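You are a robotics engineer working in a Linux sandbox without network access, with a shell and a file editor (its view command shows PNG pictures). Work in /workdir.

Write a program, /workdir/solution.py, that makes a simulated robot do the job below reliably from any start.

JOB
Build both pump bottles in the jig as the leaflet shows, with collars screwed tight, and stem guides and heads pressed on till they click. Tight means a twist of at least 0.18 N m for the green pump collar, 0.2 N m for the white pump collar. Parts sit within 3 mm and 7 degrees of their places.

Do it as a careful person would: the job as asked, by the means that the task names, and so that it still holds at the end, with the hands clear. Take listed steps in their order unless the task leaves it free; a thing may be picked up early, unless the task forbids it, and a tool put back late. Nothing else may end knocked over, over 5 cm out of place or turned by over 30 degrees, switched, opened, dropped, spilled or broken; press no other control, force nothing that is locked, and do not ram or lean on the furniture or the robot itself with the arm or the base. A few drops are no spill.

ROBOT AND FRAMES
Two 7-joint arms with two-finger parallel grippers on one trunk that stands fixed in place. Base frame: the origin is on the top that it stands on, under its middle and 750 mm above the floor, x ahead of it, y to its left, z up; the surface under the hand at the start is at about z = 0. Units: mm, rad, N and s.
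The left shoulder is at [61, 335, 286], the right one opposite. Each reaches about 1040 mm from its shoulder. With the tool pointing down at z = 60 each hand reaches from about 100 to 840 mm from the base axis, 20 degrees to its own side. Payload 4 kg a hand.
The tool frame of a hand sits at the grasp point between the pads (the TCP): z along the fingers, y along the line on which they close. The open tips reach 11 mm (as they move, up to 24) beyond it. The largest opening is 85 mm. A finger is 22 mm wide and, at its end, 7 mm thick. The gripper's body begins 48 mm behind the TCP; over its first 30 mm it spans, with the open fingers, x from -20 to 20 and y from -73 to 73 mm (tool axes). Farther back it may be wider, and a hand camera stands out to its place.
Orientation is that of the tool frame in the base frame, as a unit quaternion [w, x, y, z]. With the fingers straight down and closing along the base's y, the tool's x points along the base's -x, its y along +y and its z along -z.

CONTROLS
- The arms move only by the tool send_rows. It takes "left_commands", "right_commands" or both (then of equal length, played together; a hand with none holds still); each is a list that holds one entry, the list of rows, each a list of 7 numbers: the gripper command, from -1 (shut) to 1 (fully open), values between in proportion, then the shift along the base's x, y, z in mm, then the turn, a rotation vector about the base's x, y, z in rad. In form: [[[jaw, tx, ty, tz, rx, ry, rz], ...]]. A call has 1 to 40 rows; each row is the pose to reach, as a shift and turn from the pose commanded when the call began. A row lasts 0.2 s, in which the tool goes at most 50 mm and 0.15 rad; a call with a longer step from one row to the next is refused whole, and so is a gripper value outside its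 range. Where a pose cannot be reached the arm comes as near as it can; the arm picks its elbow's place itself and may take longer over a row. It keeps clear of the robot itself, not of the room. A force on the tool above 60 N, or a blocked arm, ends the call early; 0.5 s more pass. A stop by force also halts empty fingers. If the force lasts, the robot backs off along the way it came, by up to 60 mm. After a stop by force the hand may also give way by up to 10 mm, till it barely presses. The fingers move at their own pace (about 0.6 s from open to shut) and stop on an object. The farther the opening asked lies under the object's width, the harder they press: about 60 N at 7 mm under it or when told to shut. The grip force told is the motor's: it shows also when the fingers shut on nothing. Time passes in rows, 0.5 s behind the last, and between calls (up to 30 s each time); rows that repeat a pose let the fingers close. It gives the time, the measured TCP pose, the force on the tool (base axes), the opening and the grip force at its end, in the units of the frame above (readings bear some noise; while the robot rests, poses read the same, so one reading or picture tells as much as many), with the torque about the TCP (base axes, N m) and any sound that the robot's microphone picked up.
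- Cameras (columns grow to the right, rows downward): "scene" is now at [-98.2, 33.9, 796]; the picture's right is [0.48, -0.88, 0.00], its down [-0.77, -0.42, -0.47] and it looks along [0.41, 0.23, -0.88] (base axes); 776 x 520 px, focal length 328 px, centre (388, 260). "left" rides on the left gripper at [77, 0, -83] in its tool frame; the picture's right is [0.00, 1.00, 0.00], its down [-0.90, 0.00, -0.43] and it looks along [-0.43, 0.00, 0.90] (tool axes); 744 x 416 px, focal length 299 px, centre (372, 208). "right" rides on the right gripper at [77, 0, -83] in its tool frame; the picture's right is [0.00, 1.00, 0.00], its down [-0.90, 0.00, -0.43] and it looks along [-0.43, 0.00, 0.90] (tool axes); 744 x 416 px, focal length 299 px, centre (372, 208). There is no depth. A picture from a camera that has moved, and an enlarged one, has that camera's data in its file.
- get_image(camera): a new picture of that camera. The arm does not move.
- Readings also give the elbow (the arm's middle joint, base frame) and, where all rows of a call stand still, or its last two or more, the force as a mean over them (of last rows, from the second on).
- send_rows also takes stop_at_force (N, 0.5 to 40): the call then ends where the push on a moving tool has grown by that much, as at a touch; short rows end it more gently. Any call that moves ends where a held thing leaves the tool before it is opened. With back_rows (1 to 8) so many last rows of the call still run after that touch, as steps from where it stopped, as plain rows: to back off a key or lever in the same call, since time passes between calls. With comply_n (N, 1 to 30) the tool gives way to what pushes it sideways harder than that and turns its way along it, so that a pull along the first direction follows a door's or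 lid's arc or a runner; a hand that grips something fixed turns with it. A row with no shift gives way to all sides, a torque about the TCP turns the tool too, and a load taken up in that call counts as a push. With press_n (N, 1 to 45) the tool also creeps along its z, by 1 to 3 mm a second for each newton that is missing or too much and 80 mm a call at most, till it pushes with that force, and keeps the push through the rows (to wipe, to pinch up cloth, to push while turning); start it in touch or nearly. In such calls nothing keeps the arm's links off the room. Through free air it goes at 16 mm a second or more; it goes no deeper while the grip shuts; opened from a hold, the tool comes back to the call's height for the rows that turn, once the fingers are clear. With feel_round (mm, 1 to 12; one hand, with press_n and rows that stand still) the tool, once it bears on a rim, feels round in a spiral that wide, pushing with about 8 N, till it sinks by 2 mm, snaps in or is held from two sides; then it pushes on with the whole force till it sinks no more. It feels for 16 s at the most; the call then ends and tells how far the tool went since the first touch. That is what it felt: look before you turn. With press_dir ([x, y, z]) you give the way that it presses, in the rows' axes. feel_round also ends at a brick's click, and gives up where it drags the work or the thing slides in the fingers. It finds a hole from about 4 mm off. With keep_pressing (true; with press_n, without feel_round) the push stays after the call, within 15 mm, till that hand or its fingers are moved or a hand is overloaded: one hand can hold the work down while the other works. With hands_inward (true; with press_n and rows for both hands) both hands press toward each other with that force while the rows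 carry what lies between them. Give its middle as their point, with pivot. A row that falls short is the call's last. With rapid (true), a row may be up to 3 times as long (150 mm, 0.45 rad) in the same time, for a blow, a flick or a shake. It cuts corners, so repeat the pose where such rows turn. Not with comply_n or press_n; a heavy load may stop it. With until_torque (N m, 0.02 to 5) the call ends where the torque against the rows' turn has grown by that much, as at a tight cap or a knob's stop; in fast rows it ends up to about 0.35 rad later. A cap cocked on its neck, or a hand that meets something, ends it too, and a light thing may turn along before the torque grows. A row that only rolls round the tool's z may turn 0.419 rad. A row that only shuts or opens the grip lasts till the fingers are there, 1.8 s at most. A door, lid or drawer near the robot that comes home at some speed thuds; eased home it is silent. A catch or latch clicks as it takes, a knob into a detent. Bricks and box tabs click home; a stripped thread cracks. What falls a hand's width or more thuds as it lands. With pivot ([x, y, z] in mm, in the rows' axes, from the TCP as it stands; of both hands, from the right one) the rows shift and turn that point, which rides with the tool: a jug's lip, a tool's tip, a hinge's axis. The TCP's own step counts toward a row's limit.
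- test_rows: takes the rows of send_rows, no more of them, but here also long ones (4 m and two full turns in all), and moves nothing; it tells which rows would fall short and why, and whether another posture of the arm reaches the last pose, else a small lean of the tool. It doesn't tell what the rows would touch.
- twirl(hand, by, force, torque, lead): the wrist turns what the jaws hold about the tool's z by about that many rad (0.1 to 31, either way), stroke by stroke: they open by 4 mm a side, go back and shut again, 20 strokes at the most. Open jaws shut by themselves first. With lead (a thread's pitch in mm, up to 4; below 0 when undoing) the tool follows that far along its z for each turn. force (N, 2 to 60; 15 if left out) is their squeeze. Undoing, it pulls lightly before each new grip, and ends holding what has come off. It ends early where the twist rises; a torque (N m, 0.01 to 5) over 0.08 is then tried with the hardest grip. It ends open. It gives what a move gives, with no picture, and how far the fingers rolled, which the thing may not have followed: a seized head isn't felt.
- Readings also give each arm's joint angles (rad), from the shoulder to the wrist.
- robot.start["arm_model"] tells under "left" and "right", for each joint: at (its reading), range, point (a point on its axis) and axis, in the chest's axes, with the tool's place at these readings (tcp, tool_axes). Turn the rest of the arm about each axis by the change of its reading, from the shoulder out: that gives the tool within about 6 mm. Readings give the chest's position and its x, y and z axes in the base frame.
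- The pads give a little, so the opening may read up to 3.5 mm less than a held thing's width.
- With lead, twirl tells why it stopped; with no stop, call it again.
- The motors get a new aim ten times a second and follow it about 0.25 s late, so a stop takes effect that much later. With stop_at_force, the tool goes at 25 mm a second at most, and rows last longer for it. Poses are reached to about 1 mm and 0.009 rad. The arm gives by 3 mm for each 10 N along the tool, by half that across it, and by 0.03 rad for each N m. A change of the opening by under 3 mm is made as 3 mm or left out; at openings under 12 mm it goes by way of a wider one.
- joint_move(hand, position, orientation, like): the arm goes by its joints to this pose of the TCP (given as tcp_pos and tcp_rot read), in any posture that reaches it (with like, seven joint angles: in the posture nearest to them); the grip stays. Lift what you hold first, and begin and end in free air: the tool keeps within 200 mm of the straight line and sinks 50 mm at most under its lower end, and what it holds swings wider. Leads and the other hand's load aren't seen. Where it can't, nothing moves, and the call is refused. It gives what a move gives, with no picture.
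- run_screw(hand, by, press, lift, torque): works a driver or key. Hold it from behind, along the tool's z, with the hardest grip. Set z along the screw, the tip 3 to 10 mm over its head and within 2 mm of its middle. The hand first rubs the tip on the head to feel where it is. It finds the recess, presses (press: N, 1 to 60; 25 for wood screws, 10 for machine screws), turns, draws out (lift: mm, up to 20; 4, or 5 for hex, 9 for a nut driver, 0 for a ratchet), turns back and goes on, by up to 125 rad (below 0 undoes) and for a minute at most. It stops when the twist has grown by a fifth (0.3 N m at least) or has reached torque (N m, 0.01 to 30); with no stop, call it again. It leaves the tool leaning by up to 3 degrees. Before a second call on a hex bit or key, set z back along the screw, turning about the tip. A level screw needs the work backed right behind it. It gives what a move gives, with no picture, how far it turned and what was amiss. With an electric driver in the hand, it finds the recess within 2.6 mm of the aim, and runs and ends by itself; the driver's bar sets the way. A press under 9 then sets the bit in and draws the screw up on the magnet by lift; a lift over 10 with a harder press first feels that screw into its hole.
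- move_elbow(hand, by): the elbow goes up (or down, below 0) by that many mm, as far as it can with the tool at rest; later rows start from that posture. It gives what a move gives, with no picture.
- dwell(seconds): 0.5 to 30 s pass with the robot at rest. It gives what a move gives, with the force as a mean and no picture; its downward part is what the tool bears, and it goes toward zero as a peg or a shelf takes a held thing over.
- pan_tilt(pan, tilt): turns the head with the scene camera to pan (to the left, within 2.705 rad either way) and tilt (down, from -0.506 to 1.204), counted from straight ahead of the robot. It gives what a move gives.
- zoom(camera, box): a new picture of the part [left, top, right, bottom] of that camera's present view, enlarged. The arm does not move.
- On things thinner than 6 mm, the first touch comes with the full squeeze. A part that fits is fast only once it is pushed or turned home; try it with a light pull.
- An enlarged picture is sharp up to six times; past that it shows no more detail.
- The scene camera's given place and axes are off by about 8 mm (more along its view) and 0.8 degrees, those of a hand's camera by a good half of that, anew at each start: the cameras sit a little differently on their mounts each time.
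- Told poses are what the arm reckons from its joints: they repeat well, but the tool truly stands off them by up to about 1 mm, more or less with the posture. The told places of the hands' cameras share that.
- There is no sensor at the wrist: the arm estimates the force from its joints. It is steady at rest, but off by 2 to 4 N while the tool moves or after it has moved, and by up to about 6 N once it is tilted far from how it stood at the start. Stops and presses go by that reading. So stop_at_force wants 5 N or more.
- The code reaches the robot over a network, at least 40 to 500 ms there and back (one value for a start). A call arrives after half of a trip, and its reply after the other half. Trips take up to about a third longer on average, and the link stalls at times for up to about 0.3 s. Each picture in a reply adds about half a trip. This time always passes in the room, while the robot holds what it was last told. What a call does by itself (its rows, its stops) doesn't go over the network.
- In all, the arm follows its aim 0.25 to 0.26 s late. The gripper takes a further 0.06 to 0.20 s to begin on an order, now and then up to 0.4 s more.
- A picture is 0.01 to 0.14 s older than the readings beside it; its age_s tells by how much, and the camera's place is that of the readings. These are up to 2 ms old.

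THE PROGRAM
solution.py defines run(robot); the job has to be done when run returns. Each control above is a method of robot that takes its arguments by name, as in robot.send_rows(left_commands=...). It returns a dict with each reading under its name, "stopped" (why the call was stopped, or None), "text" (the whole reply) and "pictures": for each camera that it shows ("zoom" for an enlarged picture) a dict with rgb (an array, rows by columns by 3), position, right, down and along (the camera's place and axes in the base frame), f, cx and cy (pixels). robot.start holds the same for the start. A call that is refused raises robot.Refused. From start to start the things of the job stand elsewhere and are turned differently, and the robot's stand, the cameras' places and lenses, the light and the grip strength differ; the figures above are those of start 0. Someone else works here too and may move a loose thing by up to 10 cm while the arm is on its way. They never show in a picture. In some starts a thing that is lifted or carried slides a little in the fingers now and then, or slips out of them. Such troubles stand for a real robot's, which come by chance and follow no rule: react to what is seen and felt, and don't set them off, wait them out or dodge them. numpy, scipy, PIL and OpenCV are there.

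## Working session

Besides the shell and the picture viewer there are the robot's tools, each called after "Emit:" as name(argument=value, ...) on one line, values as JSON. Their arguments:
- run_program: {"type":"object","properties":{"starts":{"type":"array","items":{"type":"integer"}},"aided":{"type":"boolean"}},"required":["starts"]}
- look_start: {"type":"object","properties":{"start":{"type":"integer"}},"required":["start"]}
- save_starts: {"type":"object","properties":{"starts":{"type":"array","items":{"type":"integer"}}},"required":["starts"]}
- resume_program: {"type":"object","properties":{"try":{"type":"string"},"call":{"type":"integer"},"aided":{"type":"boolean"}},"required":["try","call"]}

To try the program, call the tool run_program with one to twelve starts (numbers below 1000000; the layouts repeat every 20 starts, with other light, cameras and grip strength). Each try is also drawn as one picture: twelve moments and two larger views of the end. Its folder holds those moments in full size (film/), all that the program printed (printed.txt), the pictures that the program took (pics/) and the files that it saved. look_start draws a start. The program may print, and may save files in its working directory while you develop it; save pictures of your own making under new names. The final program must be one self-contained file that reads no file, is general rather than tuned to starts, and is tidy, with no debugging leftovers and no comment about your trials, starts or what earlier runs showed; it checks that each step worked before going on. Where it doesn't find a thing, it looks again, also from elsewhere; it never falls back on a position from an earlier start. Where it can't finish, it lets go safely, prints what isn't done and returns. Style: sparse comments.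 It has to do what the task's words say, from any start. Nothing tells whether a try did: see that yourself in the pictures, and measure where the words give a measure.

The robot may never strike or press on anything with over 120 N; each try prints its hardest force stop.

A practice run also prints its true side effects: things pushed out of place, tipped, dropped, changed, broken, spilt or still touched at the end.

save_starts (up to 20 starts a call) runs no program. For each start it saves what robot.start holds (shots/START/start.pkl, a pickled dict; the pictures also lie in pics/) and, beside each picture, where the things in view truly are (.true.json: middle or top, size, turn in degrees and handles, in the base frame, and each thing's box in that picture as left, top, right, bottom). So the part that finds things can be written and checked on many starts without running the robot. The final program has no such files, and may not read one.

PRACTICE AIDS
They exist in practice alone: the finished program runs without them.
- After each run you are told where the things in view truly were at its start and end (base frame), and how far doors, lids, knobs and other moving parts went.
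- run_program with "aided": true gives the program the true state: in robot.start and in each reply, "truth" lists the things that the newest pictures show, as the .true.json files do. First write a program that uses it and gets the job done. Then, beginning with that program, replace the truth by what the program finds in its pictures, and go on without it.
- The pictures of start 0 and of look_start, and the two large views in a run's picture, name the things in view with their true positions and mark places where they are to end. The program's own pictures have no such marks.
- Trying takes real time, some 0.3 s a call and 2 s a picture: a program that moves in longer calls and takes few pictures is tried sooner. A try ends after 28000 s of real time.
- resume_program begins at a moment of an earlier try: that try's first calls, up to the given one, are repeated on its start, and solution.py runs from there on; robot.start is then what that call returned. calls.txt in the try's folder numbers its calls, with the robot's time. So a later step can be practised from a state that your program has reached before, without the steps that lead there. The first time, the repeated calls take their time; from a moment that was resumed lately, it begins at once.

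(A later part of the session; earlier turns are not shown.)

```bash
cd /workdir && cat src/h_job.py
```

```text
# ---------------------------------------------------------------- moving parts about

LANDMARKS = {BOTTLE: [SOCKET], CHAMBER: [BOTTLE], BALL: [CHAMBER], SPRING: [CHAMBER], PISTON: [CHAMBER],
             COLLAR: [CHAMBER, PISTON], GUIDE: [PISTON, COLLAR], HEAD: [PISTON, GUIDE]}
OFFSETS = grid(*[np.arange(-28, 29) * .25] * 2, [0]).reshape(-1, 3)
PUSHES = 10, 17, 24, 31, 38, 45, 45
TIGHT = .32
ATTEMPTS, PATIENCE = 7, 2


class Hopeless(Exception):
    """The job cannot be finished."""


class Handler(Bench):
    attempt, upset = 0, False

    def go(self, arm, p, R, u):
        if not arm.travel(p, R, u, self.solids(arm)):
            raise Trouble(f'the {arm.side} arm finds no free way')

    def study(self, arm, parts, margin):
        X = np.concatenate([part.points() for part in parts])
        view = arm.look(np.concatenate([X + margin * way for way in CIRCLE[::12]]))
        return develop(view, parts[0].middle(), self.warmth)

    def carrier(self):
        return next((arm for arm in self.arms if arm.held), None)

    def rise(self, arm):
        """Goes straight up till the fingers and what they hold are above everything."""
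        low = arm.holding().lowest() if arm.held else arm.p[2] + lowest(arm.R, finger_points(arm.gap))
        if low < self.ceiling() - 1:
            arm.line(arm.p + (self.ceiling() - low) * UP, step=30.)

    def options(self, part, slants, goal, near=()):
        """The ways to take a part and bring it to a goal; either end of a lying spring may come first."""
        ways = [part] + [part.flipped()] * bool(part.kind is SPRING and lean(part.R[:, 2]) > 1)
        solids = self.solids(None, [part]), self.solids(None, [part, *near])
        for arm in self.arms:
            for way in ways:
                for plan in plans(arm, way, part.kind.hold, slants, goal, self.ceiling(), *solids):
                    plan.cost += .6 * (not self.other(arm).parked())
                    yield plan

    def ways_in(self, part, pump):
        """Plans that bring a part straight into a pump; one that is pressed or screwed on has to be gripped square."""
        slants = part.kind.hold.slants
        if max(slants) < .5 and lean(part.R[:, 2]) > .1:
            return []
        return list(self.options(part, slants, into_pump(part.kind, pump.axis, self.spout_axes), pump.parts.values()))

    def ways_round(self, part, pump):
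        """Plans that take a fallen part by its heel, so that the other hand can have its top."""
        solids = self.solids(None, [part])
        for arm, heel in product(self.arms, part.kind.heels if lean(part.R[:, 2]) > 1.1 else ()):
            for plan in plans(arm, part, heel, heel.slants, held_out(self.other(arm)), self.ceiling(), solids, solids):
                stretch = norm(SHOULDER[self.other(arm).side][:2] - pump.axis)
                plan.cost += 4 + stretch / 300 + 2 * part.kind.heels.index(heel)
                yield plan

    def take(self, options):
        """Picks a part up by the cheapest of the plans; returns the arm."""
        plan = min(options, key=lambda plan: plan.cost)
        arm, part, kind = plan.arm, plan.part, plan.part.kind
        self.make_way(arm)
        arm.failed.append(plan.start[1])
        arm.grip(plan.opening)
        self.go(arm, *plan.start)
        views = [self.study(arm, [part], 20)]
        p, R = part.foot + part.R @ plan.grip[0], part.R @ plan.grip[1]
        hover = p - HOVER * R[:, 2]
        arm.move(vec(*hover[:2], arm.p[2]), R)
        arm.move(hover)
        views.append(self.study(arm, [part], 12))
        listed, screens = self.at_place(part)[0], self.screens(self.at_place(part))
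        seen = refined(part, views, screens)
        note('take', part, arm.side, 'cost %.1f slant %.2f' % (plan.cost, lean(-plan.grip[1][:, 2])), plan.opening, seen.foot, difference(seen, part), round(rating(seen, views, screens), 2))  #dbg
        plain = max(rating(seen, views, screens), (kind is not SPRING) * sharpness(seen, views, screens).mean() - .35)
        if plain < (.2 if self.suspicion(part) else .42):
            arm.failed.pop()
            self.forget(part)
            raise Trouble(f'the {part} is not where it was')
        wrong_way = kind in self.fallen and kind in (COLLAR, GUIDE) and upside_down(seen, views[-1])
        listed.foot, listed.R = (seen.flipped().foot, seen.flipped().R) if wrong_way else (seen.foot, seen.R)
        if wrong_way:
            raise Trouble(f'the {part} stands on its other end')
        p, R = seen.foot + seen.R @ plan.grip[0], seen.R @ plan.grip[1]
        if finger_room(p[None], R[None], [plan.opening], self.solids(None, [listed])) < -1.5:
            raise Trouble(f'the {part} has to be taken another way')
        self.reach(arm, p, R, part)
        arm.clasp(seen, plan.hold)
        self.forget(seen, arm.holds())
        self.fallen.add(kind)
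        arm.holding()
        arm.line(arm.p + 25 * UP, step=6.)
        self.rise(arm)
        arm.holding()
        return arm

    def reach(self, arm, p, R, part):
        """Brings the open fingers round a part, the last stretch by feel."""
        arm.move(p - 32 * R[:, 2], R)
        if arm.touch(p, 3.) and norm(arm.p - p) > 2:
            for either in self.arms:
                either.failed += [R, R @ about(2, np.pi)]
            raise Trouble(f'the fingers met something on their way to the {part}')

    def hand_over(self, giver, pump):
        """Passes a part that is held by its heel to the other hand; returns that arm."""
        taker, kind = self.other(giver), giver.held.kind
        self.make_way(giver)
        options = list(handovers(giver, taker, into_pump(kind, pump.axis, self.spout_axes), self.ceiling(),
                                 self.solids(), self.solids(None, pump.parts.values())))
        if not options:
            raise Trouble(f'the {giver.held} cannot be passed to the other hand')
        cost, offer, start, grip = min(options, key=lambda option: option[0])
        note('hand over', giver.held, giver.side, round(cost, 1), offer[0], offer[1][:, 2], start[1][:, 2], grip[0])  #dbg
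        self.go(giver, *offer)
        taker.grip(kind.width + 13)
        self.go(taker, *start)
        part = giver.holding()
        try:
            self.reach(taker, part.foot + part.R @ grip[0], part.R @ grip[1], part)
            taker.clasp(part, kind.hold)
            note('   forces', giver.read('ft_force'), taker.read('ft_force'), giver.gap)  #dbg
        finally:
            empty, hold = (giver, giver.hold) if taker.holds() else (taker, kind.hold)
            empty.held = None
            empty.grip(hold.width + 13)
            empty.line(empty.p - APART * empty.R[:, 2], step=20.)
        if not taker.holds():
            raise Trouble(f'the {taker.side} hand missed the {part}')
        return taker

    def bring(self, arm, goals, near=()):
        """Carries the held part over the first goal that it can reach; returns how it is to be put there."""
        for goal in goals:
            way = placing(arm, arm.held.kind, arm.grasp(), goal, self.ceiling(), self.solids(None, near), arm.joints())
            if way:
                self.make_way(arm)
                self.go(arm, *way.start)
                return way
        raise Trouble(f'the {arm.held} cannot be put down with this grip')

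    def examine(self, arm, marks):
        """A picture of the marks and of any held part, whose place in the hand it measures."""
        if not arm.held:
            return self.study(arm, marks, 7)
        view = self.study(arm, marks + [arm.holding()], 7)
        p, R = view.hand
        part = in_hand(arm.held.carried(p, R), view)
        arm.held = part.carried(-R.T @ p, R.T)
        view.screens += part.screens()
        return view

    def set_down(self, arm):
        """Puts the held part on a free spot of the table."""
        spots = self.free_spots(arm.p)
        way = self.bring(arm, [onto_table(arm.held.kind, *spots, slants) for slants in (None, LYING, LEANING)])
        self.examine(arm, [])
        p, R = arm.pose_for(way.foot, way.axes)
        arm.move(vec(*p[:2], arm.p[2]), R)
        arm.move(p + 30 * UP)
        arm.touch(p - 4 * UP, 2.)
        note('   set down', arm.held, arm.holding().foot, way.foot, way.axes[:, 2])  #dbg
        part = arm.holding()
        if part.foot[2] > way.foot[2] + 8:
            self.fittings.setdefault('unknown', []).append(Rod(part.middle() * vec(1, 1, 0), part.foot, 20))
            raise Trouble(f'something lies under the {part}')
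        part = arm.release()
        part.foot[2] -= part.lowest()
        self.last_seen[part.kind] = part.middle()
        if lean(way.axes[:, 2]) < .05:
            self.loose.append(part)
        self.rise(arm)

    def shove(self, options):
        """Pushes a part along the table by the cheapest of the plans, and looks where it has gone."""
        cost, arm, part, start, p, push = min(options, key=lambda option: option[0])
        note('shove', part, cost, arm.side, push, start[1][:, 1:].T.ravel())  #dbg
        self.make_way(arm)
        arm.failed.append(start[1])
        arm.grip(0)
        self.go(arm, *start)
        if arm.touch(p, 5.) and norm(arm.p - p) > 3:
            raise Trouble(f'the fingers met something on their way to the {part}')
        arm.touch(arm.p + push, 5.)
        self.forget(part, True)
        self.last_seen[part.kind] += arm.p - p
        self.fallen.add(part.kind)
        arm.line(arm.p - 8 * unit(push))
        self.rise(arm)
        self.hunt(part.kind)

    def promising(self, options):
        """Whether there is a plan to try; a tight one is not tried again and again."""
        return any(plan.cost < 12 or self.attempt % 3 < 2 for plan in options)

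    def rearrange(self, parts):
        """Moves one of the parts to open ground, pushing it if it cannot be gripped; returns whether it could."""
        options = [plan for part in parts
                   for plan in self.options(part, ANY, onto_table(part.kind, *self.free_spots(part.foot)))]
        if self.promising(options):
            self.set_down(self.take(options))
            return True
        options = [option for part, arm in product(parts, self.arms)
                   for option in shoves(arm, part, self.ceiling(), self.solids(None, [part]))]
        if options:
            self.shove(options)
        return bool(options)

    def neighbours(self, part):
        """The loose parts of other kinds round a part, each in a list of its own, the nearest first."""
        others = [other for other in self.loose if other.kind is not part.kind]
        apart = {other: clearance(other.points(), 0, part.solids(), 60.) for other in others}
        return [[other] for other in sorted(apart, key=apart.get) if apart[other] < 45]

    def part_arms(self):
        """Where both arms are out, parks the one that can go first."""
        for arm in self.arms:
            if not (self.left.parked() or self.right.parked()):
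                with suppress(Trouble):
                    self.make_way(arm)

    def recover(self):
        """Gets both hands into free air, and notes where a part was lost."""
        for arm in sorted(self.arms, key=lambda arm: -arm.p[2]):
            arm.call('dwell', seconds=.5)
            arm.resync()
            if arm.held and not arm.holds():
                self.last_seen[arm.held.kind], arm.held = arm.p, None
            if not arm.held and arm.read('grasp_force') > 4:
                arm.ease()
                arm.grip(min(arm.gap + 14, 85))
            self.rise(arm)
        self.part_arms()
        self.upset = False

    def persist(self, step, *arguments, attempts=ATTEMPTS):
        """Repeats a step till it works, getting the hands clear in between; returns whether it did."""
        for arm in self.arms:
            arm.failed = []
        self.jig_checked = False
        for attempt in range(attempts):
            self.attempt = attempt
            try:
                if self.upset:
                    self.recover()
                step(*arguments)
                return True
            except (Trouble, self.robot.Refused, ValueError, cv2.error) as trouble:
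                print(trouble)
                note('TROUBLE', '' if isinstance(trouble, Trouble) else traceback.format_exc())  #dbg
                self.upset = True
        return False


# ---------------------------------------------------------------- the job

class Job(Handler):

    def sight(self, arm, pump, kinds):
        """Measures where the pump's axis is, stepping aside if the hand hides it."""
        marks, screens = [pump.parts[kind] for kind in kinds], self.screens(pump.parts.values())
        views = [self.examine(arm, marks)]

        def hidden():
            return sum(len(mark.outline(view, screens)[0]) for mark in marks for view in views) < 45
        if hidden():
            p, sides = arm.p, arm.p + np.outer([70, -70], arm.R[:, 1])
            cost = arm.paths(np.stack([[p, p], sides]), np.stack([arm.R] * 2), arm.gap, self.solids(arm))[1]
            for side in sides[cheapest(cost + sides[:, :2].sum(1) / 500, 1)]:
                arm.move(side)
                views.append(self.examine(arm, marks))
                arm.move(p)
        shift, score = level_shift(marks, views, screens, 5, .02)
        note('   sight', shift, round(score, 2), pump.axis + shift[:2], [sum(len(mark.outline(view, screens)[0]) for mark in marks) for view in views])  #dbg
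        if hidden() or (score < .5 and self.jig_checked):
            return
        if score < .5:
            self.jig_doubted = True
            raise Trouble(f'the {marks[0]} is not where it was')
        pump.shift(shift * (.4 if BOTTLE in kinds else 1))

    def feel_in(self, arm, pump, axes, pecks):
        """Lowers the held part into the pump; where it lands on an edge, it tries the likeliest other places."""
        kind, axis = arm.held.kind, vec(*pump.axis, 0)
        rest = rest_height(kind, *arm.grasp())

        def lower():
            arm.touch(arm.p + (rest - 2.5 * (rest == kind.rest) - arm.holding().foot[2]) * UP, 1.2)
            return arm.holding().foot[2] < rest + 2.5
        arm.move(*arm.pose_for(axis + (self.ceiling() - 10) * UP, axes))
        likely = (1 + (norm(OFFSETS) ** 2 + (OFFSETS @ arm.R[:, 1]) ** 2) / 2) ** -2
        errors, height = [np.zeros(3)], kind.entry
        for peck in range(pecks):
            aim = OFFSETS[likely.argmax()] - np.mean(errors, 0)
            arm.move(*arm.pose_for(axis + aim + height * UP, axes))
            entered, part = lower(), arm.holding()
            landed, height = (part.middle() - axis) * vec(1, 1, 0), min(part.foot[2] + 3, kind.entry + 3)
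            note('   felt', aim[:2], landed[:2], round(part.foot[2], 1), arm.read('ft_force'))  #dbg
            if not entered and kind in (CHAMBER, COLLAR):
                arm.wobble(axis + landed + NECK * UP)
                note('   wobbled', arm.holding().foot - axis, arm.read('ft_force'))  #dbg
                sunk = arm.holding().foot[2]
                entered = sunk < rest + 2.5 or (sunk < part.foot[2] - 3 and lower())
                if not entered and kind is CHAMBER and sunk < (60 if peck >= PATIENCE else 50):
                    entered = self.let_drop(arm)
                if not entered:
                    arm.line(arm.p + (height + 4 - arm.holding().foot[2]) * UP, step=10.)
                    arm.resync()
            if entered and (kind not in (GUIDE, HEAD) or self.press_on(arm, pump)):
                return True
            likely = likely * (1 - .9 * np.exp(-.5 * (norm(OFFSETS - landed) / (.5 + .15 * norm(landed))) ** 2))
            errors.append(landed - aim)
        return False

    def let_drop(self, arm):
        """Lets go of a chamber caught in the neck; returns whether it falls home, and takes it again if not."""
        part = arm.release()
        if part.foot[2] > CHAMBER.seat + 12:
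            arm.clasp(part, CHAMBER.hold)
        if not arm.holds():
            arm.held = None
        note('   let drop', part.foot, not arm.held)  #dbg
        return not arm.held

    def press_on(self, arm, pump):
        """Presses the held part on, gripping anew if it slides; returns False for a head that has missed its stem."""
        for _ in range(2):
            clicked, missed = self.press(arm)
            if clicked or missed:
                return clicked
            part = arm.release()
            part.foot = vec(*pump.axis, part.kind.rest)
            arm.line(vec(*arm.p[:2], part.foot[2] + arm.grip_height))
            arm.clasp(part, arm.hold)
        raise Trouble(f'the {arm.held} does not click')

    def press(self, arm):
        """Pushes harder and harder; returns whether it clicked, and whether it stood on an edge."""
        start = aim = arm.read('tcp_pos')
        outward, last = unit((aim - SHOULDER[arm.side]) * vec(1, 1, 0)), 4

        def push(force):
            nonlocal last
            back = (aim - arm.read('tcp_pos')) * vec(1, 1, 0) - .06 * (force - last) * outward
            rows, last = np.outer(np.minimum(np.arange(1, 9) / 4, 1), np.r_[back, 0, 0, 0]), force
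            text = arm.rows(rows, press_n=force, press_dir=[0, 0, -1], keep_pressing=True)['text']
            note('   press', force, arm.read('tcp_pos') - start, round(arm.holding().foot[2], 1), arm.read('ft_force'))  #dbg
            return 'snap' in text or 'click' in text
        for force in PUSHES:
            clicked = push(force)
            missed = arm.held.kind is HEAD and force > 15 and start[2] - arm.read('tcp_pos')[2] < 1 and not clicked
            if clicked or missed:
                break
        aim = arm.read('tcp_pos')
        for force in [last / 2] * (last > 20) + [3]:
            clicked |= push(force)
        return clicked, missed

    def put_in(self, arm, pump):
        kind = arm.held.kind
        way = self.bring(arm, [into_pump(kind, pump.axis, self.spout_axes)], pump.parts.values())
        for pecks in (7, 20):
            self.sight(arm, pump, LANDMARKS[kind])
            if self.feel_in(arm, pump, way.axes, pecks):
                break
            self.rise(arm)
            arm.move(*way.start[:2])
        else:
            raise Trouble(f'the {arm.held} does not go in')
        if arm.held:
            arm.release()
        self.last_seen[kind], part = vec(*pump.axis, 0), pump.fitted(kind, self.spout_axes)
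        if kind in (BALL, SPRING):
            sure = self.look_down(arm, pump, kind)
        else:
            sure = 1 if kind in (GUIDE, HEAD) else self.seated(pump, part, self.look_over(arm, part, way))
        if sure < .62:
            raise Trouble(f'the {part} has not stayed in its place')
        pump.parts[kind] = part
        self.fallen.discard(kind)
        if kind is HEAD:
            self.aim_spout(arm, pump, way)
        self.rise(arm)

    def look_over(self, arm, part, way):
        """Pictures from two places of a part that was just let go."""
        arm.move(arm.p + (max(self.ceiling(), part.at(part.kind.height)[2] + 18) + 30 - arm.p[2]) * UP)
        views = [self.study(arm, [part], 8)]
        arm.move(way.start[0] + max(arm.p[2] - way.start[0][2], 0) * UP, way.start[1])
        return views + [self.study(arm, [part], 8)]

    def seated(self, pump, part, views):
        """From 0 to 1, how plainly the views show a part upright in its place."""
        seen, score = relocated(part, views, self.screens(pump.parts.values()))
        rim = seen.at(part.kind.height) + (part.kind.mouth + .5) * CIRCLE
        filled = np.mean([sample(view.maps[part.colour], view.project(rim)) for view in views])
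        note('   check', part, difference(seen, part), round(score, 2), 'fill', round(filled, 2))  #dbg
        score *= 1 if part.kind is BOTTLE else ramp(filled, .2, .55)
        height, tilt = (6, .2) if part.kind is COLLAR else (4.5, .1)
        return score * (abs(seen.foot[2] - part.foot[2]) < height and lean(seen.R[:, 2]) < tilt)

    def look_down(self, arm, pump, kind):
        """Looks down the chamber; returns from 0 to 1 how plainly it holds the ball or the spring."""
        self.rise(arm)
        chamber = pump.parts[CHAMBER]
        try:
            self.make_way(arm)
            arm.vantage(vec(*pump.axis, MOUTH), 190, UP, ALL_ROUND, self.solids(arm), [0])
        except Trouble:
            arm = self.other(arm)
            self.make_way(arm)
            arm.vantage(vec(*pump.axis, MOUTH), 190, UP, ALL_ROUND, self.solids(arm), [0])
        view = self.study(arm, [chamber], 8)
        shine = glint(kind, view, pump.axis + level_shift([chamber], [view], (), 3)[0][:2])
        note('   bore', kind.name, round(shine, 2))  #dbg
        return ramp(shine, .35, .85) if kind is BALL else ramp(shine, .2, .47)

    def turned_up_in(self, pump, kind):
        """Whether a part that went missing over the pump is in its place after all."""
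        if kind in (GUIDE, HEAD) or not self.missing(kind) or norm(self.last_seen.get(kind, UP)[:2] - pump.axis) > 60:
            return False
        part, arm = pump.fitted(kind, self.spout_axes), self.arms[int(pump is self.pumps[1])]
        if kind in (BALL, SPRING):
            return self.look_down(arm, pump, kind) > .62
        return self.seated(pump, part, self.views_of(arm, part.middle(), (50, 50))) > .6

    def aim_spout(self, arm, pump, way):
        """Turns a head that has clicked on till its spout points along the jig."""
        head, p, R = pump.parts[HEAD], arm.p, arm.R
        for _ in range(3):
            seen, score = relocated(head, self.look_over(arm, head, way), self.screens(pump.parts.values()))
            note('   spout', difference(seen, head), round(score, 2))  #dbg
            error = difference(seen, head)[5]
            if abs(error) < .05 or score < .55:
                return
            arm.move(vec(*p[:2], arm.p[2]), about(2, error) @ R)
            arm.touch(p, 3.)
            arm.grip(HEAD.width - 4)
            arm.line(arm.p, R)
            arm.grip(HEAD.width + 10)

    def fetch(self, kind, pump):
        """Picks up a suitable part, first moving it or its neighbours if it has to; returns the arm."""
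        for _ in range(5):
            self.hunt(kind)
            parts = [part for part in self.loose if str(part) == str(pump.model(kind))]
            if not parts:
                raise Hopeless(f'the {pump.model(kind)} cannot be found')
            options = [plan for part in parts for plan in (*self.ways_in(part, pump), *self.ways_round(part, pump))]
            if self.promising(options) or not any(map(self.rearrange, [parts, *self.neighbours(parts[0])])):
                if options:
                    return self.take(options)
                break
        self.forget(parts[0], self.attempt < 4)
        raise Trouble(f'the {parts[0]} cannot be gripped')

    def install(self, kind, pump):
        arm = self.carrier()
        if kind in pump.parts:
            return
        self.follow_jig(self.other(arm) if arm else self.left)
        if arm and (self.attempt % 2 == 0 or arm.held.kind is not kind):
            self.set_down(arm)
        elif not arm and self.attempt and self.turned_up_in(pump, kind):
            pump.parts[kind] = pump.fitted(kind, self.spout_axes)
            return
        arm = self.carrier() or self.fetch(kind, pump)
        self.put_in(self.hand_over(arm, pump) if arm.hold in kind.heels else arm, pump)

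    def crowded(self, part):
        """Whether a part would be hard to take once the pumps beside it have been built up to its step."""
        step, later = ORDER.index(part.kind), copy.copy(self)
        later.loose = [other for other in self.loose if ORDER.index(other.kind) >= step]
        later.pumps = [Pump(pump.glass, pump.trim, socket) for pump, socket in zip(self.pumps, self.sockets)]
        for pump in later.pumps:
            pump.parts.update({kind: pump.fitted(kind, self.spout_axes) for kind in ORDER[:step + 1]})
        own = [pump for pump in later.pumps if str(pump.model(part.kind)) == str(part)][-1]
        del own.parts[part.kind]
        return not any(plan.cost < 7 for plan in later.ways_in(part, own))

    def tidy(self):
        """Looks for the parts not found yet, and moves those that lie too near the jig to open ground."""
        if self.carrier():
            self.set_down(self.carrier())
        for kind in ORDER:
            self.hunt(kind, 2)
        for kind in ORDER[3:]:
            for _ in range(3):
                near = [part for part in self.loose if norm(self.sockets - part.middle()).min() < 130]
                if not self.rearrange([part for part in near if part.kind is kind and self.crowded(part)]):
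                    break

    def twists(self, arm):
        """The torque against a clockwise turn, as the turning and as the holding hand feel it."""
        return vec(arm.read('wrist_torque')[2], -self.other(arm).read('wrist_torque')[2])

    def screw(self, pump):
        """Screws a collar tight with one hand while the other holds the bottle."""
        self.follow_jig(self.left)
        solids = self.solids(None, pump.parts.values())
        options = [option for arm in self.arms
                   for option in screwings(arm, self.other(arm), pump.axis, self.ceiling(), solids)]
        if not options:
            raise Hopeless(f'the {pump.glass} bottle cannot be held')
        cost, holder, over, hold, first, length = min(options, key=lambda option: option[0])
        note('screw plan', round(cost, 1), holder.side, -over[1][:, 2], over[2], -first[1][:, 2], first[2], round(length, 2))  #dbg
        arm, collar = self.other(holder), pump.parts[COLLAR]
        self.make_way(holder)
        holder.failed.append(over[1])
        arm.failed.append(first[1])
        holder.grip(85)
        self.go(holder, *over)
        if holder.touch(hold, 5.):
            raise Trouble(f'the hand met something on its way to the {pump.glass} bottle')
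        holder.grip(BELLY.width - 8.5)
        note('   hold', holder.gap, holder.read('grasp_force'), holder.read('ft_force'))  #dbg
        arm.grip(COLLAR_GAP)
        self.go(arm, *first)
        self.sight(arm, pump, [PISTON, COLLAR])
        arm.move(vec(*wrench_place(pump.axis, 0, first[1])[:2], arm.p[2]))
        self.wind(arm, pump, first[1], length)
        arm.move(*first[:2])
        holder.grip(85)
        self.make_way(holder)
        holder.move(over[0])
        pump.tight = True

    def wind(self, arm, pump, start, length):
        """Turns the collar stroke by stroke till the hand feels it tight."""
        rolls = np.linspace(0, length, int(length / .13) + 2)
        R, collar, squeeze = about(2, -rolls) @ start, pump.parts[COLLAR], 4.
        for _ in range(int(20 / length) + 4):
            path = wrench_place(pump.axis, collar.foot[2], R) - np.outer(rolls, PITCH / (2 * np.pi) * UP)
            arm.line(path[0], R[0], 8.)
            if pump.twist > TIGHT:
                return
            arm.grip(COLLAR.width - squeeze)
            if abs(arm.gap - COLLAR.width) > 3.5:
                raise Trouble(f'the {collar} is not between the fingers')
            before = arm.measured()[1]
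            stroke = np.c_[path - path[0], -np.outer(rolls, UP)][1:]
            reply = arm.rows(stroke, press_n=7, press_dir=[0, 0, -1], until_torque=.3)
            rolled = -rotvec(arm.measured()[1] @ before.T)[2]
            pump.turned += rolled
            collar.foot[2] = max(COLLAR.rest - pump.turned * PITCH / (2 * np.pi), COLLAR.seat)
            note('   stroke', round(rolled, 2), round(pump.turned, 2), arm.read('tcp_pos') - path[0], arm.gap, arm.read('grasp_force'), arm.read('ft_force'), bool(reply['stopped']))  #dbg
            trying = pump.turned > (7 if reply['stopped'] else 12)
            if trying:
                arm.rows(np.outer(np.arange(1, 6) / 5, [0, 0, 0, 0, 0, -.15]))
                twists = self.twists(arm)
            arm.ease()
            arm.grip(COLLAR_GAP)
            if trying:
                pump.twist = min(twists - self.twists(arm))
                note('   twist', twists - self.twists(arm), round(pump.twist, 2))  #dbg
                squeeze = min(squeeze + (pump.turned > 9.5), 10)
        raise Trouble(f'the {collar} does not come tight')

    def build(self):
        if not self.persist(self.explore, attempts=3):
            raise Hopeless('the work cannot be made out')
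        self.persist(self.tidy, attempts=3)
        for kind in ORDER:
            for pump in self.pumps:
                if not self.persist(self.install, kind, pump):
                    raise Hopeless(f'the {pump.model(kind)} will not go into the {pump.glass} pump')
                if kind is COLLAR and not self.persist(self.screw, pump, attempts=4):
                    raise Hopeless(f'the {pump.trim} collar cannot be screwed tight')

    def withdraw(self):
        """Puts down what is still held and takes both hands away."""
        if self.carrier():
            self.set_down(self.carrier())
        self.part_arms()
        for arm in self.arms:
            arm.park(self.solids(arm))


def run(robot):
    job = Job(robot)
    try:
        job.build()
        print('Both pumps are built.')
    except Hopeless as reason:
        print(f'Stopped: {reason}.')
        for pump in job.pumps:
            undone = [kind.name for kind in ORDER if kind not in pump.parts]
            undone += [] if pump.tight else ['tightening the collar']
            print(f"Not done on the {pump.glass} bottle: {', '.join(undone) or 'nothing'}.")
        job.upset = True
    job.persist(job.withdraw, attempts=3)
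```

```bash
cd /workdir && cat tmp/lc.py; python3 -m tmp.lc 039_start554 right 225 270 spring 2>&1 | cut -c1-260; sed -n '225,262p' runs/039_start554/calls.txt | cut -c1-200
```

```text
import pickle,numpy as np,sys
np.set_printoptions(precision=2,suppress=True,linewidth=200)
L=pickle.load(open(f'runs/{sys.argv[1]}/log.pkl','rb')); side=sys.argv[2]
for i in range(int(sys.argv[3]),int(sys.argv[4])):
    n,k,r=L[i]
    if isinstance(r,str): print(i,n,r); continue
    rows=k.get(side+'_commands')
    T=[(t['name'],np.round(t['centre'],1).tolist(),round(t.get('tilt') or 0,1)) for t in r.get('truth') or [] if len(sys.argv)>5 and sys.argv[5] in t['name'] and t['centre'][2]>75]
    print(i,n,None if not rows else (len(rows[0]),np.array(rows[0][-1])),[a for a in k if a in('stop_at_force','press_n')],r.get(side+'_tcp_pos'),r.get(side+'_ft_force'),(r.get('stopped') or '')[:30],T)
225 send_rows (6, array([-1.,  0.,  0., 25.,  0.,  0.,  0.])) [] [286.4, 59.8, 58.3] [2.6, 1.9, 2.0]  []
226 send_rows (6, array([ -1. ,   0. ,   0. , 130.1,   0. ,   0. ,   0. ])) [] [286.2, 59.3, 189.0] [1.7, 2.7, 0.3]  []
227 joint_move None [] [150.0, 141.8, 155.3] [1.3, 3.1, 0.3]  []
228 joint_move None [] [256.8, 213.7, 194.0] [-0.3, 1.4, 1.0]  []
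229 zoom None [] None None  []
230 send_rows (4, array([ -1.  , -34.88, -60.69,   0.  ,   0.  ,   0.  ,   0.  ])) [] [221.3, 153.1, 194.2] [-1.1, 3.1, -0.2]  []
231 zoom None [] None None  []
232 send_rows (4, array([-1.  , 34.88, 60.69, -0.  ,  0.  ,  0.  ,  0.  ])) [] [256.4, 214.3, 194.4] [-0.3, 2.3, 2.0]  []
233 send_rows (3, array([ -1.  ,  38.72, -22.02,  -9.5 ,   0.  ,  -0.  ,   0.  ])) [] [294.5, 191.8, 183.9] [-2.5, 2.9, 0.4]  []
234 send_rows (2, array([-1.,  0.,  0., -5.,  0., -0.,  0.])) [] [294.8, 192.1, 178.8] [-0.6, 2.3, 0.1]  []
235 send_rows (17, array([ -1.  ,   0.  ,   0.  , -19.04,   0.  ,   0.  ,   0.  ])) ['stop_at_force'] [295.1, 191.9, 172.6] [0.5, 2.4, 1.3] stopped in row 11 (right hand) []
236 send_rows (2, array([-1.  ,  0.66, -0.25,  3.08,  0.  , -0.  ,  0.  ])) [] [296.6, 191.6, 175.7] [-1.2, 2.3, -0.6]  []
237 send_rows (15, array([ -1.  ,   0.  ,   0.  , -15.99,   0.  ,   0.  ,   0.  ])) ['stop_at_force'] [296.5, 192.1, 172.4] [0.5, 3.0, 2.3] stopped in row 8 (right hand): []
238 send_rows (2, array([-1.  , -0.46, -0.41,  3.03,  0.  , -0.  ,  0.  ])) [] [295.6, 191.3, 175.9] [-1.2, 3.3, -1.1]  []
239 send_rows (15, array([ -1.  ,   0.  ,   0.  , -16.19,   0.  ,   0.  ,   0.  ])) ['stop_at_force'] [295.8, 191.6, 172.8] [0.1, 3.1, 0.2] stopped in row 8 (right hand): []
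240 send_rows (2, array([-1.  , -1.04,  1.19,  3.07,  0.  , -0.  , -0.  ])) [] [294.7, 192.4, 175.4] [-0.3, 3.6, 0.2]  []
241 send_rows (15, array([ -1. ,   0. ,   0. , -15.7,   0. ,   0. ,   0. ])) ['stop_at_force'] [294.8, 192.7, 172.5] [-0.6, 4.5, 1.9] stopped in row 8 (right hand): []
242 send_rows (2, array([-1.  ,  0.72, -1.77,  3.07,  0.  ,  0.  ,  0.  ])) [] [295.0, 190.3, 175.7] [0.3, 3.6, 1.2]  []
243 send_rows (15, array([ -1.  ,   0.  ,   0.  , -16.01,   0.  ,   0.  ,   0.  ])) ['stop_at_force'] [295.4, 190.8, 172.4] [-1.0, 2.2, 2.2] stopped in row 9 (right hand): []
244 send_rows (2, array([-1.  , -1.25,  1.01,  3.09,  0.  ,  0.  , -0.  ])) [] [294.1, 191.3, 175.7] [-1.6, 3.3, 1.5]  []
245 send_rows (15, array([ -1.  ,   0.  ,   0.  , -15.87,   0.  ,   0.  ,   0.  ])) ['stop_at_force'] [294.4, 192.0, 172.6] [-0.9, 2.7, 2.0] stopped in row 8 (right hand): []
246 send_rows (2, array([-1.  ,  2.45, -1.02,  2.99,  0.  ,  0.  ,  0.  ])) [] [296.5, 190.1, 174.8] [0.0, 3.8, 0.6]  []
247 send_rows (14, array([ -1.  ,   0.  ,   0.  , -15.13,   0.  ,   0.  ,   0.  ])) ['stop_at_force'] [296.2, 190.9, 172.4] [0.3, 3.7, 1.6] stopped in row 8 (right hand): []
248 send_rows (2, array([-1.  ,  0.  ,  0.  , 21.41,  0.  ,  0.  ,  0.  ])) [] [296.9, 190.9, 193.7] [-0.7, 2.3, 0.2]  []
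249 send_rows (3, array([ -1.  , -39.8 ,  23.26,   0.05,  -0.  ,   0.  ,  -0.  ])) [] [256.7, 212.9, 195.4] [-1.1, -0.2, 5.0]  []
250 zoom None [] None None  []
251 send_rows (4, array([ -1.  , -34.88, -60.69,   0.  ,   0.  ,   0.  ,   0.  ])) [] [221.9, 153.2, 193.7] [-0.2, 1.5, -0.8]  []
252 zoom None [] None None  []
253 send_rows (4, array([-1.  , 34.88, 60.69, -0.  ,  0.  ,  0.  ,  0.  ])) [] [256.4, 214.2, 194.1] [0.6, 2.9, 1.1]  []
254 dwell None [] [256.3, 213.9, 193.9] [0.5, 3.0, 1.2]  []
255 dwell None [] [256.3, 213.9, 193.9] [0.5, 3.0, 1.1]  []
256 joint_move None [] [529.5, -139.9, 555.2] [-2.9, 1.6, -3.5] stopped (right hand): the held []
257 dwell None [] [530.0, -139.6, 553.8] [-2.1, 0.4, -2.8]  []
258 dwell None [] [530.0, -139.6, 553.8] [-2.1, 0.5, -2.9]  []
259 send_rows (2, array([-0.67,  0.  ,  0.  ,  0.  ,  0.  ,  0.  ,  0.  ])) [] [530.0, -139.6, 553.8] [-2.2, 0.5, -2.9]  []
260 joint_move None [] [572.3, -203.0, 324.4] [-0.1, 0.8, 1.5]  []
261 zoom None [] None None  []
262 joint_move None [] [566.6, -132.6, 332.4] [0.4, 1.7, 0.4]  []
263 zoom None [] None None  []
264 joint_move None [] [468.2, -81.8, 321.9] [1.1, 1.6, -1.1]  []
265 zoom None [] None None  []
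266 joint_move None [] [473.6, -293.5, 278.5] [-3.0, 2.1, 0.5]  []
267 zoom None [] None None  []
268 dwell None [] [473.5, -293.4, 278.5] [-3.0, 2.2, 0.6]  []
269 dwell None [] [473.5, -293.3, 278.5] [-2.9, 2.2, 0.6]  []
225 645.2 s send_rows
226 647.3 s send_rows
227 651.5 s joint_move
228 655.3 s joint_move
229 655.8 s zoom
230 657.8 s send_rows
231 658.2 s zoom
232 660.2 s send_rows
233 661.8 s send_rows
234 663.1 s send_rows
235 666.2 s send_rows
236 667.5 s send_rows
237 670.0 s send_rows
238 671.3 s send_rows
239 673.8 s send_rows
240 675.1 s send_rows
241 677.6 s send_rows
242 678.9 s send_rows
243 681.6 s send_rows
244 682.9 s send_rows
245 685.5 s send_rows
246 686.8 s send_rows
247 689.4 s send_rows
248 690.7 s send_rows
249 692.3 s send_rows
250 692.7 s zoom
251 694.7 s send_rows
252 695.1 s zoom
253 697.1 s send_rows
254 698.5 s dwell
255 700.0 s dwell
256 704.7 s joint_move
257 706.1 s dwell
258 707.6 s dwell
259 709.1 s send_rows
260 713.2 s joint_move
261 713.7 s zoom
262 722.2 s joint_move
```

View /workdir/runs/039_start554/film.png

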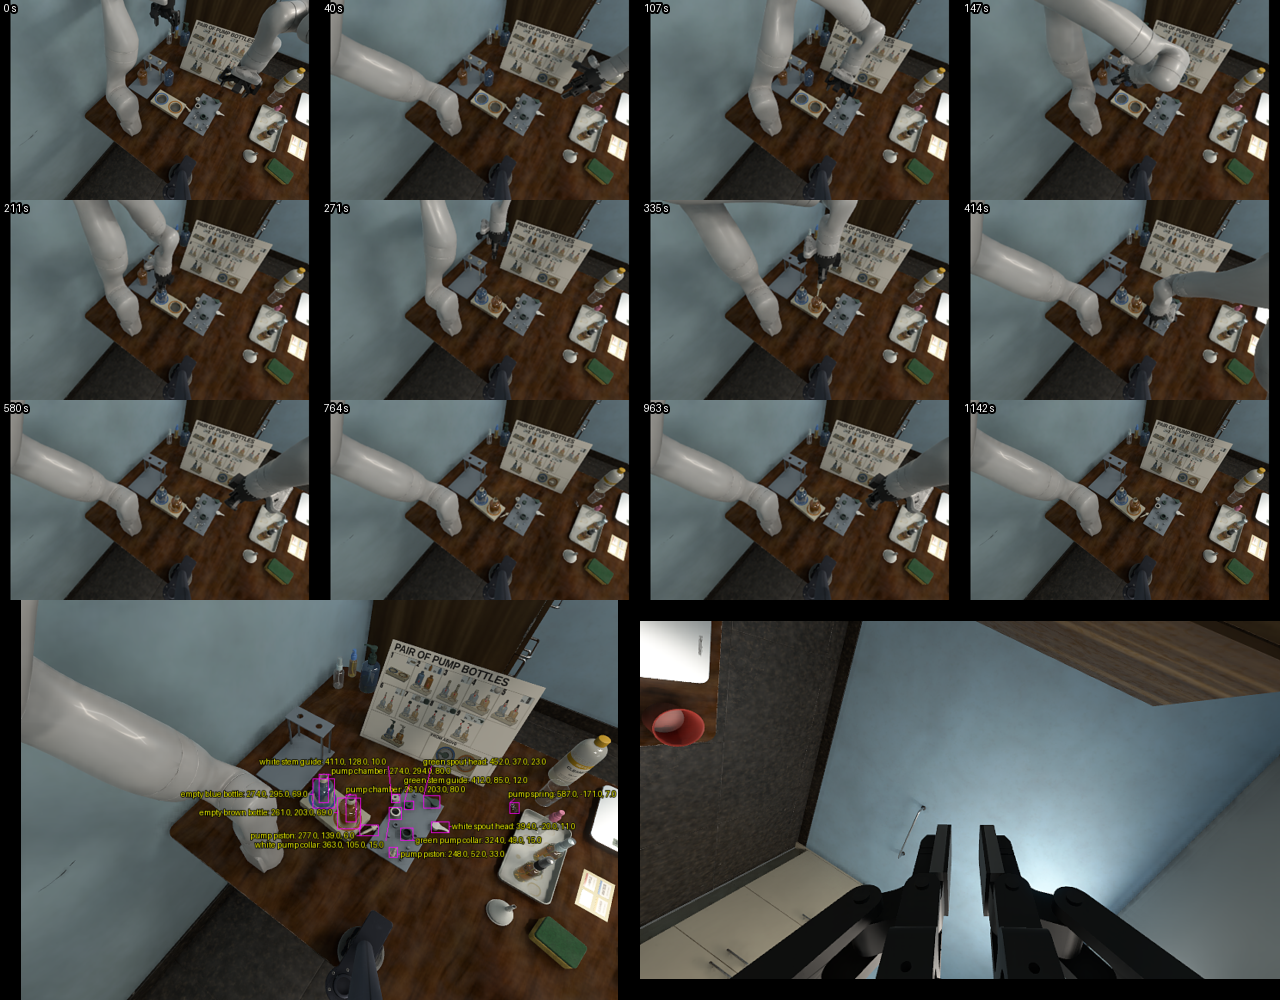

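```bash
cd /workdir && cat runs/039_start554/printed.txt | tail -20; python3 -m tmp.lc 039_start554 left 308 356 2>&1 | cut -c1-220; python3 -m tmp.lc 039_start554 right 308 356 2>&1 | cut -c1-220 | grep -v zoom
```

```text
Not done on the brown bottle: spring, piston, collar, guide, head, tightening the collar.
[356 1141s] cpu 438

308 zoom None [] None None  []
309 joint_move None [] [435.4, 329.9, 764.0] [1.2, 1.2, 0.6]  []
310 zoom None [] None None  []
311 joint_move None [] [435.4, 330.0, 764.0] [1.2, 1.1, 0.8]  []
312 zoom None [] None None  []
313 joint_move None [] [435.4, 329.9, 764.0] [0.9, 1.1, 0.8]  []
314 zoom None [] None None  []
315 joint_move None [] [435.4, 330.0, 764.0] [1.1, 1.0, 0.7]  []
316 zoom None [] None None  []
317 joint_move None [] [435.4, 329.9, 764.0] [1.2, 1.0, 0.6]  []
318 zoom None [] None None  []
319 joint_move None [] [435.4, 329.9, 764.0] [1.3, 1.0, 0.7]  []
320 joint_move None [] [374.6, 189.1, 329.3] [2.2, -0.4, 1.2]  []
321 zoom None [] None None  []
322 joint_move None [] [415.7, 365.0, 294.3] [0.6, 0.0, 0.4]  []
323 zoom None [] None None  []
324 joint_move None [] [333.8, 353.1, 344.3] [1.2, 1.7, -0.2]  []
325 joint_move None [] [274.5, 361.7, 317.9] [1.7, 1.5, 2.2]  []
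326 zoom None [] None None  []
327 joint_move None [] [243.1, 189.5, 330.0] [1.7, 0.9, -0.5]  []
328 zoom None [] None None  []
329 joint_move None [] [435.0, 330.5, 764.1] [0.4, 0.5, 0.0]  []
330 joint_move None [] [435.1, 330.2, 763.7] [0.4, 0.5, 0.0]  []
331 zoom None [] None None  []
332 joint_move None [] [435.1, 330.1, 763.7] [0.3, 0.4, 0.0]  []
333 zoom None [] None None  []
334 joint_move None [] [435.1, 330.2, 763.7] [0.4, 0.3, -0.1]  []
335 zoom None [] None None  []
336 joint_move None [] [435.0, 330.1, 763.8] [0.3, 0.4, 0.1]  []
337 joint_move None [] [435.1, 330.1, 763.7] [0.3, 0.4, 0.1]  []
338 zoom None [] None None  []
339 joint_move None [] [435.1, 330.1, 763.7] [0.3, 0.5, 0.0]  []
340 zoom None [] None None  []
341 joint_move None [] [435.1, 330.2, 763.7] [0.4, 0.4, -0.1]  []
342 zoom None [] None None  []
343 joint_move None [] [435.1, 330.2, 763.6] [0.3, 0.3, 0.0]  []
344 zoom None [] None None  []
345 joint_move None [] [435.1, 330.1, 763.7] [0.3, 0.5, 0.0]  []
346 zoom None [] None None  []
347 joint_move None [] [435.1, 330.1, 763.7] [0.4, 0.4, 0.1]  []
348 send_rows (2, array([-1.,  0.,  0.,  0.,  0.,  0.,  0.])) [] [435.1, 330.1, 763.7] [0.4, 0.3, 0.0]  []
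349 joint_move None [] [594.2, 18.8, 186.2] [2.4, 1.4, 0.4]  []
350 send_rows (33, array([  -1.,    0.,    0., -159.,    0.,    0.,    0.])) ['stop_at_force'] [593.6, 18.8, 52.4] [1.7, 0.4, 0.1] stopped in row 29 (left hand): []
351 dwell None [] [593.7, 18.6, 52.8] [1.6, 0.5, 0.0]  []
352 dwell None [] [593.7, 18.7, 52.8] [1.8, 0.4, -0.1]  []
353 send_rows (2, array([-0.67,  0.  ,  0.  ,  0.  ,  0.  ,  0.  ,  0.  ])) [] [593.9, 18.8, 52.7] [1.9, 0.6, -0.1]  []
354 send_rows (6, array([ -0.67,   0.  ,   0.  , 133.36,   0.  ,   0.  ,   0.  ])) [] [594.6, 18.6, 186.5] [1.3, 1.6, 0.6]  []
355 joint_move None [] [435.3, 330.1, 763.7] [1.8, 0.1, 0.2]  []
309 joint_move None [] [531.1, -325.4, 278.9] [-1.9, 1.3, -0.5]  []
311 joint_move None [] [407.2, -98.6, 277.7] [-1.4, 2.9, 1.3]  []
313 joint_move None [] [408.6, 35.4, 327.5] [1.4, 0.6, 1.6]  []
315 joint_move None [] [285.5, 112.4, 321.7] [2.2, 2.2, 1.8]  []
317 joint_move None [] [281.9, -3.2, 320.7] [-1.0, -0.3, -0.6]  []
319 joint_move None [] [435.4, -330.6, 764.3] [-1.4, 0.6, -3.5]  []
320 joint_move None [] [435.7, -330.4, 763.9] [-1.3, 0.5, -3.5]  []
322 joint_move None [] [435.7, -330.3, 763.9] [-1.3, 0.5, -3.6]  []
324 joint_move None [] [435.7, -330.3, 763.8] [-1.3, 0.5, -3.6]  []
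325 joint_move None [] [435.7, -330.3, 763.9] [-1.6, 0.7, -3.4]  []
327 joint_move None [] [435.7, -330.4, 763.9] [-1.5, 0.7, -3.4]  []
329 joint_move None [] [435.7, -330.4, 763.9] [-1.5, 0.6, -3.4]  []
330 joint_move None [] [278.9, -3.0, 321.4] [1.9, 2.3, 0.8]  []
332 joint_move None [] [327.8, 64.0, 311.3] [0.7, 0.5, 2.5]  []
334 joint_move None [] [155.8, 112.1, 322.0] [1.2, 0.0, 0.5]  []
336 joint_move None [] [192.8, -48.6, 285.9] [1.4, 1.2, 1.2]  []
337 joint_move None [] [162.3, -31.4, 314.8] [-1.2, 2.2, -0.3]  []
339 joint_move None [] [537.6, -99.1, 277.4] [-0.6, 1.7, 1.0]  []
341 joint_move None [] [479.7, 70.8, 335.1] [-0.4, 0.0, -0.1]  []
343 joint_move None [] [416.0, 112.3, 321.7] [2.0, 0.8, 0.0]  []
345 joint_move None [] [421.3, -99.4, 279.0] [-1.2, 1.7, 0.0]  []
347 joint_move None [] [434.8, -329.8, 763.8] [0.2, 0.3, -2.9]  []
348 send_rows None [] [435.2, -329.6, 763.4] [0.3, 0.3, -2.9]  []
349 joint_move None [] [435.1, -329.7, 763.4] [0.2, 0.3, -2.9]  []
350 send_rows None ['stop_at_force'] [435.2, -329.6, 763.4] [0.0, 0.4, -3.0] stopped in row 29 (left hand): []
351 dwell None [] [435.1, -329.6, 763.4] [0.0, 0.3, -3.0]  []
352 dwell None [] [435.2, -329.6, 763.4] [-0.1, 0.3, -3.0]  []
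353 send_rows None [] [435.1, -329.6, 763.4] [0.0, 0.4, -3.1]  []
354 send_rows None [] [435.1, -329.6, 763.4] [0.0, 0.4, -3.1]  []
355 joint_move None [] [435.1, -329.6, 763.4] [0.0, 0.4, -3.1]  []
```

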